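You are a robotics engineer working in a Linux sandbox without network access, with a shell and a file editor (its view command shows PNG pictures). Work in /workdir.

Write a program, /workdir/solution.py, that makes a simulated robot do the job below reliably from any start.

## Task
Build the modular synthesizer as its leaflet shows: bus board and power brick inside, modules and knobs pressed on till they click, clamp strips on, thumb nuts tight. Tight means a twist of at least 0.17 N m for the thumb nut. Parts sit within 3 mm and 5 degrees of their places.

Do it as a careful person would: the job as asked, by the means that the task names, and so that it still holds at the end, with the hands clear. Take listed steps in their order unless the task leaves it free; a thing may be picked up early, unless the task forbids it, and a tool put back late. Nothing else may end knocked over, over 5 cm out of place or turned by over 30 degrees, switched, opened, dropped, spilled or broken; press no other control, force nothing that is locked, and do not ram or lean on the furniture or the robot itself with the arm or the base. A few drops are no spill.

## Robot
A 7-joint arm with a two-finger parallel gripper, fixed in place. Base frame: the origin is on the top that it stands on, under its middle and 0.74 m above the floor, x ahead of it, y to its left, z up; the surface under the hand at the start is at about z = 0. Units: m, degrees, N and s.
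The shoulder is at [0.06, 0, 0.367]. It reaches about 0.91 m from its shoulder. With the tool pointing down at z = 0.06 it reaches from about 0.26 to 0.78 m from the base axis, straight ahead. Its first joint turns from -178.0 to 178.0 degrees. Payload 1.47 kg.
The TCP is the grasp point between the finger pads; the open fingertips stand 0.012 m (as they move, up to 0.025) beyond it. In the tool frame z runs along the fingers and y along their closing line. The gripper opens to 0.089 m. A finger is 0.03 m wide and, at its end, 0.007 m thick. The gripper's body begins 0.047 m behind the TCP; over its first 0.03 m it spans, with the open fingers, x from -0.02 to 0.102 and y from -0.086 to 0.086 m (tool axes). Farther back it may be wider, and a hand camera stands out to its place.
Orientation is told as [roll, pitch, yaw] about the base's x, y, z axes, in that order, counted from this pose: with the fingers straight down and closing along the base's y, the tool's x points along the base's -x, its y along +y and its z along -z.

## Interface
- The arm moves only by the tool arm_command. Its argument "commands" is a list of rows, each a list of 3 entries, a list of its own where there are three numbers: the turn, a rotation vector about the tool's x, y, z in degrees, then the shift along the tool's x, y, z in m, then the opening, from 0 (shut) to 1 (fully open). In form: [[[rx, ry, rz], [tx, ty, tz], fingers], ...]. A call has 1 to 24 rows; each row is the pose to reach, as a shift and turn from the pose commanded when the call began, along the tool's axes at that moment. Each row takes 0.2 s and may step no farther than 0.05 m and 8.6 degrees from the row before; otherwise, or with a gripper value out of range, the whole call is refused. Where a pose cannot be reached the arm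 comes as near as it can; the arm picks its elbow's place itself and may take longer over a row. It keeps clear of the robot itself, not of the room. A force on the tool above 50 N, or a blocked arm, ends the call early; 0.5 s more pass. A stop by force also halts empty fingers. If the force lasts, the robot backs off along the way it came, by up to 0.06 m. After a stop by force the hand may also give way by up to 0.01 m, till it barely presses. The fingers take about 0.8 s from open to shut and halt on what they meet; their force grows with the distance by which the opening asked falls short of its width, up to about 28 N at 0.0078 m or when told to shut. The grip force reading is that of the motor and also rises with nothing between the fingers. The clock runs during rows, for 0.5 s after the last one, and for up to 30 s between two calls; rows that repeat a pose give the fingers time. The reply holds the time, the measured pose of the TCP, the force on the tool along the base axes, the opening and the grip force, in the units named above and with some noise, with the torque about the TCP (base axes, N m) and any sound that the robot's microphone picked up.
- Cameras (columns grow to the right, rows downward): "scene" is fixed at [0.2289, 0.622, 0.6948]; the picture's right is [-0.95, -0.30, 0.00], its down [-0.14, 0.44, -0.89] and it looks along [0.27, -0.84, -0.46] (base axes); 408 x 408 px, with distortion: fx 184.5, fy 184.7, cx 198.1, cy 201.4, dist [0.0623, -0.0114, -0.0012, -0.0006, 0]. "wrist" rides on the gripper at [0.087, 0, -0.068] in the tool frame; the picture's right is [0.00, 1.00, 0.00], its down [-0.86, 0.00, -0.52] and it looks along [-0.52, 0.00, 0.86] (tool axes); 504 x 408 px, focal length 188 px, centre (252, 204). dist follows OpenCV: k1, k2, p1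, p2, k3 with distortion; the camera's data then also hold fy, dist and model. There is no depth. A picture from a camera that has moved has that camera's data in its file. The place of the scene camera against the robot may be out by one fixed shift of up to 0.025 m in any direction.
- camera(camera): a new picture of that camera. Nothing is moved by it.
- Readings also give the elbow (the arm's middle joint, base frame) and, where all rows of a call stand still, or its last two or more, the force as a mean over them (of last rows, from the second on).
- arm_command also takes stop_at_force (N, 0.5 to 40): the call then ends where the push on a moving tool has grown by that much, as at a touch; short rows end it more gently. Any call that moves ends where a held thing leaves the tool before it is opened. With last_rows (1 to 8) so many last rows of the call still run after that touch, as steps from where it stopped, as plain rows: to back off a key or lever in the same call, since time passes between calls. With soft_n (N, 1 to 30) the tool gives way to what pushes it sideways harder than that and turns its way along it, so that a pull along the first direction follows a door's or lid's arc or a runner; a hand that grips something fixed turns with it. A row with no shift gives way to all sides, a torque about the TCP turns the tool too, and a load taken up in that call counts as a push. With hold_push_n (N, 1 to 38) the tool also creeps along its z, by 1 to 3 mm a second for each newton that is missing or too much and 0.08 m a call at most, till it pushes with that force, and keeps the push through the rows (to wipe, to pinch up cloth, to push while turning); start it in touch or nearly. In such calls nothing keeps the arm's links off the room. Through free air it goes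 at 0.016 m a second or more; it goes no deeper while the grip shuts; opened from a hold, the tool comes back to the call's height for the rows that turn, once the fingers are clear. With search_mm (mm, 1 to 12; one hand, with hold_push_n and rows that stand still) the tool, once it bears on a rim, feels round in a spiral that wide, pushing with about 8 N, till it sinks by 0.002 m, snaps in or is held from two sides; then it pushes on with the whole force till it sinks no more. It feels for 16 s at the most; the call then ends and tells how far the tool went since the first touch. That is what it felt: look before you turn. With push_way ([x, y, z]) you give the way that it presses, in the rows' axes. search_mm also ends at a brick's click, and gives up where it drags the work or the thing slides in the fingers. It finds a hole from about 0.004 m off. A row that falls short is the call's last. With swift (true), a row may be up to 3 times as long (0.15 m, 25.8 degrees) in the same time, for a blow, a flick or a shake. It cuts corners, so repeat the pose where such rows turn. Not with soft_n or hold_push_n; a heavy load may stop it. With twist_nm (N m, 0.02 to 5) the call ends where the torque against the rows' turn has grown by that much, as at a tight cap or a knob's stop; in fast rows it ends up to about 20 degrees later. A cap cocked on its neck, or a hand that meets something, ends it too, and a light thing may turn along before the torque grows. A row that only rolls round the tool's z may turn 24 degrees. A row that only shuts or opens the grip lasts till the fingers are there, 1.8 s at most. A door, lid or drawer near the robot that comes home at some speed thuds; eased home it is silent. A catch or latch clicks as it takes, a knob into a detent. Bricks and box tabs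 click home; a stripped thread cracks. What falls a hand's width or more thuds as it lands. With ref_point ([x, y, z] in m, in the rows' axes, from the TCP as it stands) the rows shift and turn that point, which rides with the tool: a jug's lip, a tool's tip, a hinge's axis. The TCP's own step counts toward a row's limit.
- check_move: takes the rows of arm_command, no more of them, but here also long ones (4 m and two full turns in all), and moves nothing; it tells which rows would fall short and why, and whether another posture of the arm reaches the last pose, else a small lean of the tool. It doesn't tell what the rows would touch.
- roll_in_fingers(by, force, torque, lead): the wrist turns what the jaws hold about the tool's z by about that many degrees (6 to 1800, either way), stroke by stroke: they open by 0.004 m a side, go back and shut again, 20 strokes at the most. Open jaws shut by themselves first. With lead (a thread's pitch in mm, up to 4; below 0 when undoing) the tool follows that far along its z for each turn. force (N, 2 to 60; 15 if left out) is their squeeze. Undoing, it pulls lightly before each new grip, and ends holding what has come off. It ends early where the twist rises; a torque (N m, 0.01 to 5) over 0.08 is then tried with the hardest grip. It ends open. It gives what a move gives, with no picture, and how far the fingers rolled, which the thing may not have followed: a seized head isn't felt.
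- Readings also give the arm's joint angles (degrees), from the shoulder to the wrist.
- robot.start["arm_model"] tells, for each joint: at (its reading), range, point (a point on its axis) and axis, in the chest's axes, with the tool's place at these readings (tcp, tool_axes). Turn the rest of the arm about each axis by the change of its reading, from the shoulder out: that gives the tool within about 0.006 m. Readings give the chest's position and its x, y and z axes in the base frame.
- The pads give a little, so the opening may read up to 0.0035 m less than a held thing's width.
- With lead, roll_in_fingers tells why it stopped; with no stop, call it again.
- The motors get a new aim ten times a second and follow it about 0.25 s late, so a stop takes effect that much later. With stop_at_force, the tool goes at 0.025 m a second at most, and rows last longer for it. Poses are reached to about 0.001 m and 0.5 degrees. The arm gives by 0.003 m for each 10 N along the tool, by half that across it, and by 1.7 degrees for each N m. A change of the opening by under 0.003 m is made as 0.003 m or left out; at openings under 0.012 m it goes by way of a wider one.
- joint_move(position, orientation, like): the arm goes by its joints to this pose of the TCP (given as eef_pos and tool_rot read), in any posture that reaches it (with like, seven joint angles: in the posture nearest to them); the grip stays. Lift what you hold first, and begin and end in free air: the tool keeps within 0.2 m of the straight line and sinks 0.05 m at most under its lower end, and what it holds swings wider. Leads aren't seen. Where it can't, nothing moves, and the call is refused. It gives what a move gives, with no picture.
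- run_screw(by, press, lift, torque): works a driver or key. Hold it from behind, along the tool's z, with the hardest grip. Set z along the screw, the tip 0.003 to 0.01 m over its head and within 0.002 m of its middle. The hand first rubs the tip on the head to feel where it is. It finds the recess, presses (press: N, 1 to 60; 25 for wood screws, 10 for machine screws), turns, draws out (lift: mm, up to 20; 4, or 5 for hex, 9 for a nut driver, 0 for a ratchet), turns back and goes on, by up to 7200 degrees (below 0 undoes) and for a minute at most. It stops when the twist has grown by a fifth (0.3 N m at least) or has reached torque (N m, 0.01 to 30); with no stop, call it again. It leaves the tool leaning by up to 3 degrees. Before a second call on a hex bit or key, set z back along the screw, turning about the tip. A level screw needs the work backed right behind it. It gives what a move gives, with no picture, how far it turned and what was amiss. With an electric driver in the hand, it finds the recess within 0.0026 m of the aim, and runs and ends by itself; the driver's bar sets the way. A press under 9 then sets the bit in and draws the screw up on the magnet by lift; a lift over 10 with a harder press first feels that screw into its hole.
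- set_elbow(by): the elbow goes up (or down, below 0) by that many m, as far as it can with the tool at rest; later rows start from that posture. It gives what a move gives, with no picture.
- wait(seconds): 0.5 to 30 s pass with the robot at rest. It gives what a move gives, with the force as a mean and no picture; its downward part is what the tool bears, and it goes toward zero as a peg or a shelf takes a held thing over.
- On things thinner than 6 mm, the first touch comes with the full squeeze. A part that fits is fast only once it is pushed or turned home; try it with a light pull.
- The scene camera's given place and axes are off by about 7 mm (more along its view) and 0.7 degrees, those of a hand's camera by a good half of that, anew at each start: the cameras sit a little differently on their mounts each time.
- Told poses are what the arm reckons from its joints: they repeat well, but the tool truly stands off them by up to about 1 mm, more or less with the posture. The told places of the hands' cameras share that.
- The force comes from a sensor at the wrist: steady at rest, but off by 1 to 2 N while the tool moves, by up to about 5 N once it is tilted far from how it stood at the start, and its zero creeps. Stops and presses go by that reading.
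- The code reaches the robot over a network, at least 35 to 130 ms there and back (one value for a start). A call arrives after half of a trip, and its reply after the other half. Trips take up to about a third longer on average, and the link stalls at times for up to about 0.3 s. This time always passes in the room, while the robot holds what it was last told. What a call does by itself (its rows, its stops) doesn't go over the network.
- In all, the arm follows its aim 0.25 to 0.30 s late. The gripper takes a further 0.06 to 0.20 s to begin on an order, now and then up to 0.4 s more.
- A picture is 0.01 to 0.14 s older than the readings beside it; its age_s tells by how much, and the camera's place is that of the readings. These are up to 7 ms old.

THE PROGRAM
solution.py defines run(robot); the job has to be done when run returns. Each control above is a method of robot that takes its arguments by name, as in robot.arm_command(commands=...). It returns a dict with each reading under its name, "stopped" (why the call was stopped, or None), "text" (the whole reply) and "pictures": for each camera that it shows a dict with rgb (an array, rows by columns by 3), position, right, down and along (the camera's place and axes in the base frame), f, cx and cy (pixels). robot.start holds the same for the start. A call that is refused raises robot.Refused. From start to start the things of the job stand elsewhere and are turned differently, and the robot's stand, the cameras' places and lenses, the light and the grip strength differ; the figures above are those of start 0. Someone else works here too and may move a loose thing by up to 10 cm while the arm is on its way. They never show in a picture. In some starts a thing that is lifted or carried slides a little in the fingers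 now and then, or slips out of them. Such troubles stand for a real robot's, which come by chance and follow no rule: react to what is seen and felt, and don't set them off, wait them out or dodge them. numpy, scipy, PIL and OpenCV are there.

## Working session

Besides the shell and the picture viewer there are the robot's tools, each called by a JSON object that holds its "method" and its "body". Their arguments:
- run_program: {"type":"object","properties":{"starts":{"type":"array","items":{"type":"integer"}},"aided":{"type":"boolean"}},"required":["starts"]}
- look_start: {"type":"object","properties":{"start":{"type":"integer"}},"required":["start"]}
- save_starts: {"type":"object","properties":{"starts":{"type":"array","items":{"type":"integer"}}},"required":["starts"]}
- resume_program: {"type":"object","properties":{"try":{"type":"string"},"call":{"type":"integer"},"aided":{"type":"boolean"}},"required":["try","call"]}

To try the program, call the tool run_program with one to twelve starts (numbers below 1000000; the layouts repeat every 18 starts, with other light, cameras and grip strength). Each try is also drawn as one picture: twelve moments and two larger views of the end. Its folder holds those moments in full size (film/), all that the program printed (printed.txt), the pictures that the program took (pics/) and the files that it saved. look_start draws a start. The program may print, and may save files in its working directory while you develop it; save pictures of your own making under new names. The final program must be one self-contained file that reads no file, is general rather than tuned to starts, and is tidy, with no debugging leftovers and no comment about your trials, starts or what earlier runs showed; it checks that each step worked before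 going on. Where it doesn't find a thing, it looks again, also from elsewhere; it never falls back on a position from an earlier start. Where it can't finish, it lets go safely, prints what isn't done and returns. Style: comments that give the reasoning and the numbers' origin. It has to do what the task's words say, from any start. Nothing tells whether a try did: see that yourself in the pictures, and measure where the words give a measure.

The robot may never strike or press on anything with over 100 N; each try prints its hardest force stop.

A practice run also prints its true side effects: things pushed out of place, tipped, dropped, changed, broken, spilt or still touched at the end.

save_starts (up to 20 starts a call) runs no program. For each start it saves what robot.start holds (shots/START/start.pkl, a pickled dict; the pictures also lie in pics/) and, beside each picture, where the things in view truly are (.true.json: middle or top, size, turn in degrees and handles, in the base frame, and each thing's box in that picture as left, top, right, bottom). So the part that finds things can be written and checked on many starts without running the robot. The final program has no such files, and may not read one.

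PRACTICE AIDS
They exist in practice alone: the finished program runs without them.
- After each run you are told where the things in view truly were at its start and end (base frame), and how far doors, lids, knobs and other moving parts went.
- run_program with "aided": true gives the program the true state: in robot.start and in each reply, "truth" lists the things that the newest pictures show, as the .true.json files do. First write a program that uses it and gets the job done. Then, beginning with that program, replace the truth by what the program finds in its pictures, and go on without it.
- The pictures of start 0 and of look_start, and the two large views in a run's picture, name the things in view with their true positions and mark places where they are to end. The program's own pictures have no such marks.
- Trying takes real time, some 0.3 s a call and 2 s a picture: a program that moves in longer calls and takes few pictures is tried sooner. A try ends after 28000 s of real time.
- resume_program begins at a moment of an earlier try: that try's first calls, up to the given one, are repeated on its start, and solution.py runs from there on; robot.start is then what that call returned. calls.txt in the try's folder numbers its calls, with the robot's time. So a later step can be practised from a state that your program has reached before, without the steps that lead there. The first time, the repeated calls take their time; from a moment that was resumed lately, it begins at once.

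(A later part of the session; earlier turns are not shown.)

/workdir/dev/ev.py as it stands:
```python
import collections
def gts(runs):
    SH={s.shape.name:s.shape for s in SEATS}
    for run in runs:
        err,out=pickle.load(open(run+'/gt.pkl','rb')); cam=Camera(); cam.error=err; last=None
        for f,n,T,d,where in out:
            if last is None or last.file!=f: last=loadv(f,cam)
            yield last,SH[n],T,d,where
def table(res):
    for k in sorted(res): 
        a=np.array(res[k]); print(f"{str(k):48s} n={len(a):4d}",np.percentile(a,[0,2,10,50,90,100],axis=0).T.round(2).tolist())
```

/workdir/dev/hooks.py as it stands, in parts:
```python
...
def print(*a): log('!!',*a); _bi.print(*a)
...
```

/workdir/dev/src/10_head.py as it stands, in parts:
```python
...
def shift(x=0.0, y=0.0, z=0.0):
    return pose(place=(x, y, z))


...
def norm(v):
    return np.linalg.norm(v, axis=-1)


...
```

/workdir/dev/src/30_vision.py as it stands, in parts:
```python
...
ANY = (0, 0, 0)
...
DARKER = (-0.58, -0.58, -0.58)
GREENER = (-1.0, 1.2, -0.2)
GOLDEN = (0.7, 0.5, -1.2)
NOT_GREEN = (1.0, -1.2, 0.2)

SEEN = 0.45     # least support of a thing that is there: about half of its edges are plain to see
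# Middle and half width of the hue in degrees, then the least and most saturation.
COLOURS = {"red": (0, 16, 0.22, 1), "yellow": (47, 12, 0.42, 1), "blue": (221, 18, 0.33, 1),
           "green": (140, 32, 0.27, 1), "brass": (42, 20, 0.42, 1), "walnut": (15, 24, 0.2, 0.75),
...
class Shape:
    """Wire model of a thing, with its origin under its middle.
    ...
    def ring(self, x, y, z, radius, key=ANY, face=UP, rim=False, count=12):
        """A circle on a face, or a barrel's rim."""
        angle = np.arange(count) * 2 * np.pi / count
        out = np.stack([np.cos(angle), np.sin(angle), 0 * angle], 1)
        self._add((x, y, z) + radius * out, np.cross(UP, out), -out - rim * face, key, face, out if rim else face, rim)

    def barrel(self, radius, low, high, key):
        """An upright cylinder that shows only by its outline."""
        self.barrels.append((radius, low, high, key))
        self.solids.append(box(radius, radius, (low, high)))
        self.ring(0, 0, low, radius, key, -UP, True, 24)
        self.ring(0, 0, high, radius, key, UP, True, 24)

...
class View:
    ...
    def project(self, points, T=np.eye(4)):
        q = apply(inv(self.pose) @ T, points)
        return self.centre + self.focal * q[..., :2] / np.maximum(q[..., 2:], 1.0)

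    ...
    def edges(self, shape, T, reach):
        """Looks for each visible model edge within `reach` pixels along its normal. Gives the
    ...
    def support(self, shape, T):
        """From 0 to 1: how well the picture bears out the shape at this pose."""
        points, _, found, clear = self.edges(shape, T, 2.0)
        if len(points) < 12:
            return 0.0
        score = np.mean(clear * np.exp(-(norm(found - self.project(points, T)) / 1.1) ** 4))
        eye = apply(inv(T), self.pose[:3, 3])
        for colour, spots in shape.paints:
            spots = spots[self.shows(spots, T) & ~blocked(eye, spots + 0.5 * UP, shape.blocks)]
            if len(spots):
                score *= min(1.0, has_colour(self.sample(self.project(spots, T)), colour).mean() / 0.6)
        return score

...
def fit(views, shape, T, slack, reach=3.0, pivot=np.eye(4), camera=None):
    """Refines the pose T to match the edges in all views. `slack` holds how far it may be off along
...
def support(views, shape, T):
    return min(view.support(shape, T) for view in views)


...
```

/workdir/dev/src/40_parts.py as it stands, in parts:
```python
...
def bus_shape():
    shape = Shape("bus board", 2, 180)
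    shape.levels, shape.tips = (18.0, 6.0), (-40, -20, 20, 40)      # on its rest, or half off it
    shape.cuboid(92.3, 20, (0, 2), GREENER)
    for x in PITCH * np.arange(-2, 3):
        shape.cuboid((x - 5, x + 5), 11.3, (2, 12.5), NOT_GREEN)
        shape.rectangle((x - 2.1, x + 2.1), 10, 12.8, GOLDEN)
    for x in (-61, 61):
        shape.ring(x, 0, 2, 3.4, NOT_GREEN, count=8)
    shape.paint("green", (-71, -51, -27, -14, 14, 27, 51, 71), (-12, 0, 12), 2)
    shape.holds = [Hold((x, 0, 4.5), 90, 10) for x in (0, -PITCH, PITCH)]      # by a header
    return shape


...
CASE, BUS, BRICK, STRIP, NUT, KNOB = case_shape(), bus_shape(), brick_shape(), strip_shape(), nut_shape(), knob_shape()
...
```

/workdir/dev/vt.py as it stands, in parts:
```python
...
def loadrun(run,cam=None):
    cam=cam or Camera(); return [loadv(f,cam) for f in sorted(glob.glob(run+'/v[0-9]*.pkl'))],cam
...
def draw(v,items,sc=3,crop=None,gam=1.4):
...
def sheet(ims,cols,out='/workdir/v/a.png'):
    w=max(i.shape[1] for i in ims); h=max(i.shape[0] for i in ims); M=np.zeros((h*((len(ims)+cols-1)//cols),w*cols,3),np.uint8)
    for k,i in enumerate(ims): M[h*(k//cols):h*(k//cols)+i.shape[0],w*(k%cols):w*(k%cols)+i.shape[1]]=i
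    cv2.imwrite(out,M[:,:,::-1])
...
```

```bash
cd /workdir; python3 - <<'EOF'
import re
p='dev/src/30_vision.py'; s=open(p).read()
s=s.replace('''GREENER = (-1.0, 1.2, -0.2)
GOLDEN = (0.7, 0.5, -1.2)
NOT_GREEN = (1.0, -1.2, 0.2)
''','''GREENER = (-2.0, 2.4, -0.4)
GOLDEN = (0.7, 0.5, -1.2)
GOLD_ON_BLACK = (1.2, 0.4, -0.4)
BLACK_ON_GREEN = (0.3, -1.4, 0.0)
''')
s=s.replace('"yellow": (47, 12, 0.42, 1)','"yellow": (43, 21, 0.42, 1)')
s=s.replace('''        points, _, found, clear = self.edges(shape, T, 2.0)
        if len(points) < 12:
            return 0.0
        score = np.mean(clear * np.exp(-(norm(found - self.project(points, T)) / 1.1) ** 4))
''','''        points, normal, found, clear = self.edges(shape, T, 2.0)
        if len(points) < 12:
            return 0.0
        match = clear * np.exp(-(norm(found - self.project(points, T)) / 1.1) ** 4)
        # Edges of both main directions must match, or any straight rim would pass for a long thing.
        weights = (normal @ np.linalg.eigh(normal.T @ normal)[1]) ** 2 + 0.02
        score = np.sqrt(np.prod(match @ weights / weights.sum(0)))
''')
open(p,'w').write(s)
p='dev/src/40_parts.py'; s=open(p).read()
s=s.replace('11.3, (2, 12.5), NOT_GREEN)','11.3, (2, 12.5), BLACK_ON_GREEN)').replace('10, 12.8, GOLDEN)','10, 12.8, GOLD_ON_BLACK)').replace('3.4, NOT_GREEN, count=8)','3.4, count=8)')
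open(p,'w').write(s)
EOF
cat > /tmp/e3.py <<'EOF'
exec(open('/workdir/dev/vt.py').read()); exec(open('/workdir/dev/ev.py').read())
data=[(v,T,d,w) for v,S,T,d,w in gts(sorted(glob.glob('runs/008_start*'))) if S.name=='thumb nut']
def mk(k1,hole=True):
    shape = Shape("thumb nut", 14, 0)
    shape.barrel(12.1, 4, 14.2, k1)
    if hole: shape.ring(0, 0, 14.2, 3, DARKER, count=10)
    return shape
A=np.array
V={'old':mk(GOLDEN),'x1.5':mk(1.5*A(GOLDEN)),'any':mk(ANY),'mix':mk((1.3,0.6,-1.5)),'nohole':mk(1.5*A(GOLDEN),False)}
res=collections.defaultdict(list)
for n,S in V.items():
    for v,T,d,w in data:
        T2=fit([v],S,T,(2,2,1.5,.01,.01,.01),3)
        res[n,'near' if d<220 else 'far'].append((v.support(S,T2),np.mean([v.support(S,T2@shift(*o)) for o in ((7,6,0),(-14,9,0),(20,-5,0),(8,0,0),(0,5,0))])))
table(res)
# false strips in start 4
vs,cam=loadrun('runs/008_start4'); cam.error=vs[-1].extra['error']
ims=[]
for k in (51,59,60,64):
    v=vs[k-1]; T=[p for n,p in vs[k].extra['loose'] if n=='clamp strip' and abs((inv(v.extra['case'])@p)[0,3]+187)<9]
    if T: print(k,v.support(STRIP,T[0])); ims.append(draw(v,[(STRIP,T[0])],2))
sheet(ims,2)
EOF
python3 /tmp/e3.py
```

```text
('any', 'far')                                   n= 118 [[0.54, 0.55, 0.59, 0.75, 0.88, 0.95], [0.16, 0.17, 0.19, 0.3, 0.4, 0.51]]
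('any', 'near')                                  n=  10 [[0.8, 0.8, 0.81, 0.87, 0.91, 0.92], [0.38, 0.38, 0.39, 0.44, 0.48, 0.5]]
('mix', 'far')                                   n= 118 [[0.53, 0.59, 0.63, 0.79, 0.88, 0.96], [0.05, 0.06, 0.07, 0.14, 0.23, 0.27]]
('mix', 'near')                                  n=  10 [[0.76, 0.76, 0.78, 0.8, 0.83, 0.86], [0.18, 0.19, 0.21, 0.23, 0.29, 0.34]]
('nohole', 'far')                                n= 118 [[0.51, 0.67, 0.85, 0.94, 0.97, 0.98], [0.07, 0.07, 0.09, 0.15, 0.25, 0.33]]
('nohole', 'near')                               n=  10 [[0.67, 0.69, 0.73, 0.87, 0.94, 0.96], [0.2, 0.2, 0.21, 0.25, 0.28, 0.33]]
('old', 'far')                                   n= 118 [[0.49, 0.53, 0.71, 0.82, 0.88, 0.95], [0.05, 0.05, 0.07, 0.15, 0.21, 0.27]]
('old', 'near')                                  n=  10 [[0.73, 0.73, 0.74, 0.78, 0.87, 0.9], [0.17, 0.17, 0.18, 0.22, 0.25, 0.29]]
('x1.5', 'far')                                  n= 118 [[0.52, 0.58, 0.75, 0.85, 0.9, 0.97], [0.06, 0.06, 0.08, 0.17, 0.25, 0.31]]
('x1.5', 'near')                                 n=  10 [[0.75, 0.75, 0.76, 0.82, 0.89, 0.93], [0.2, 0.21, 0.22, 0.25, 0.3, 0.35]]
51 0.5643833600396829
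59 0.9032891229580963
60 0.6038329229480608
64 0.4281606551185021
```

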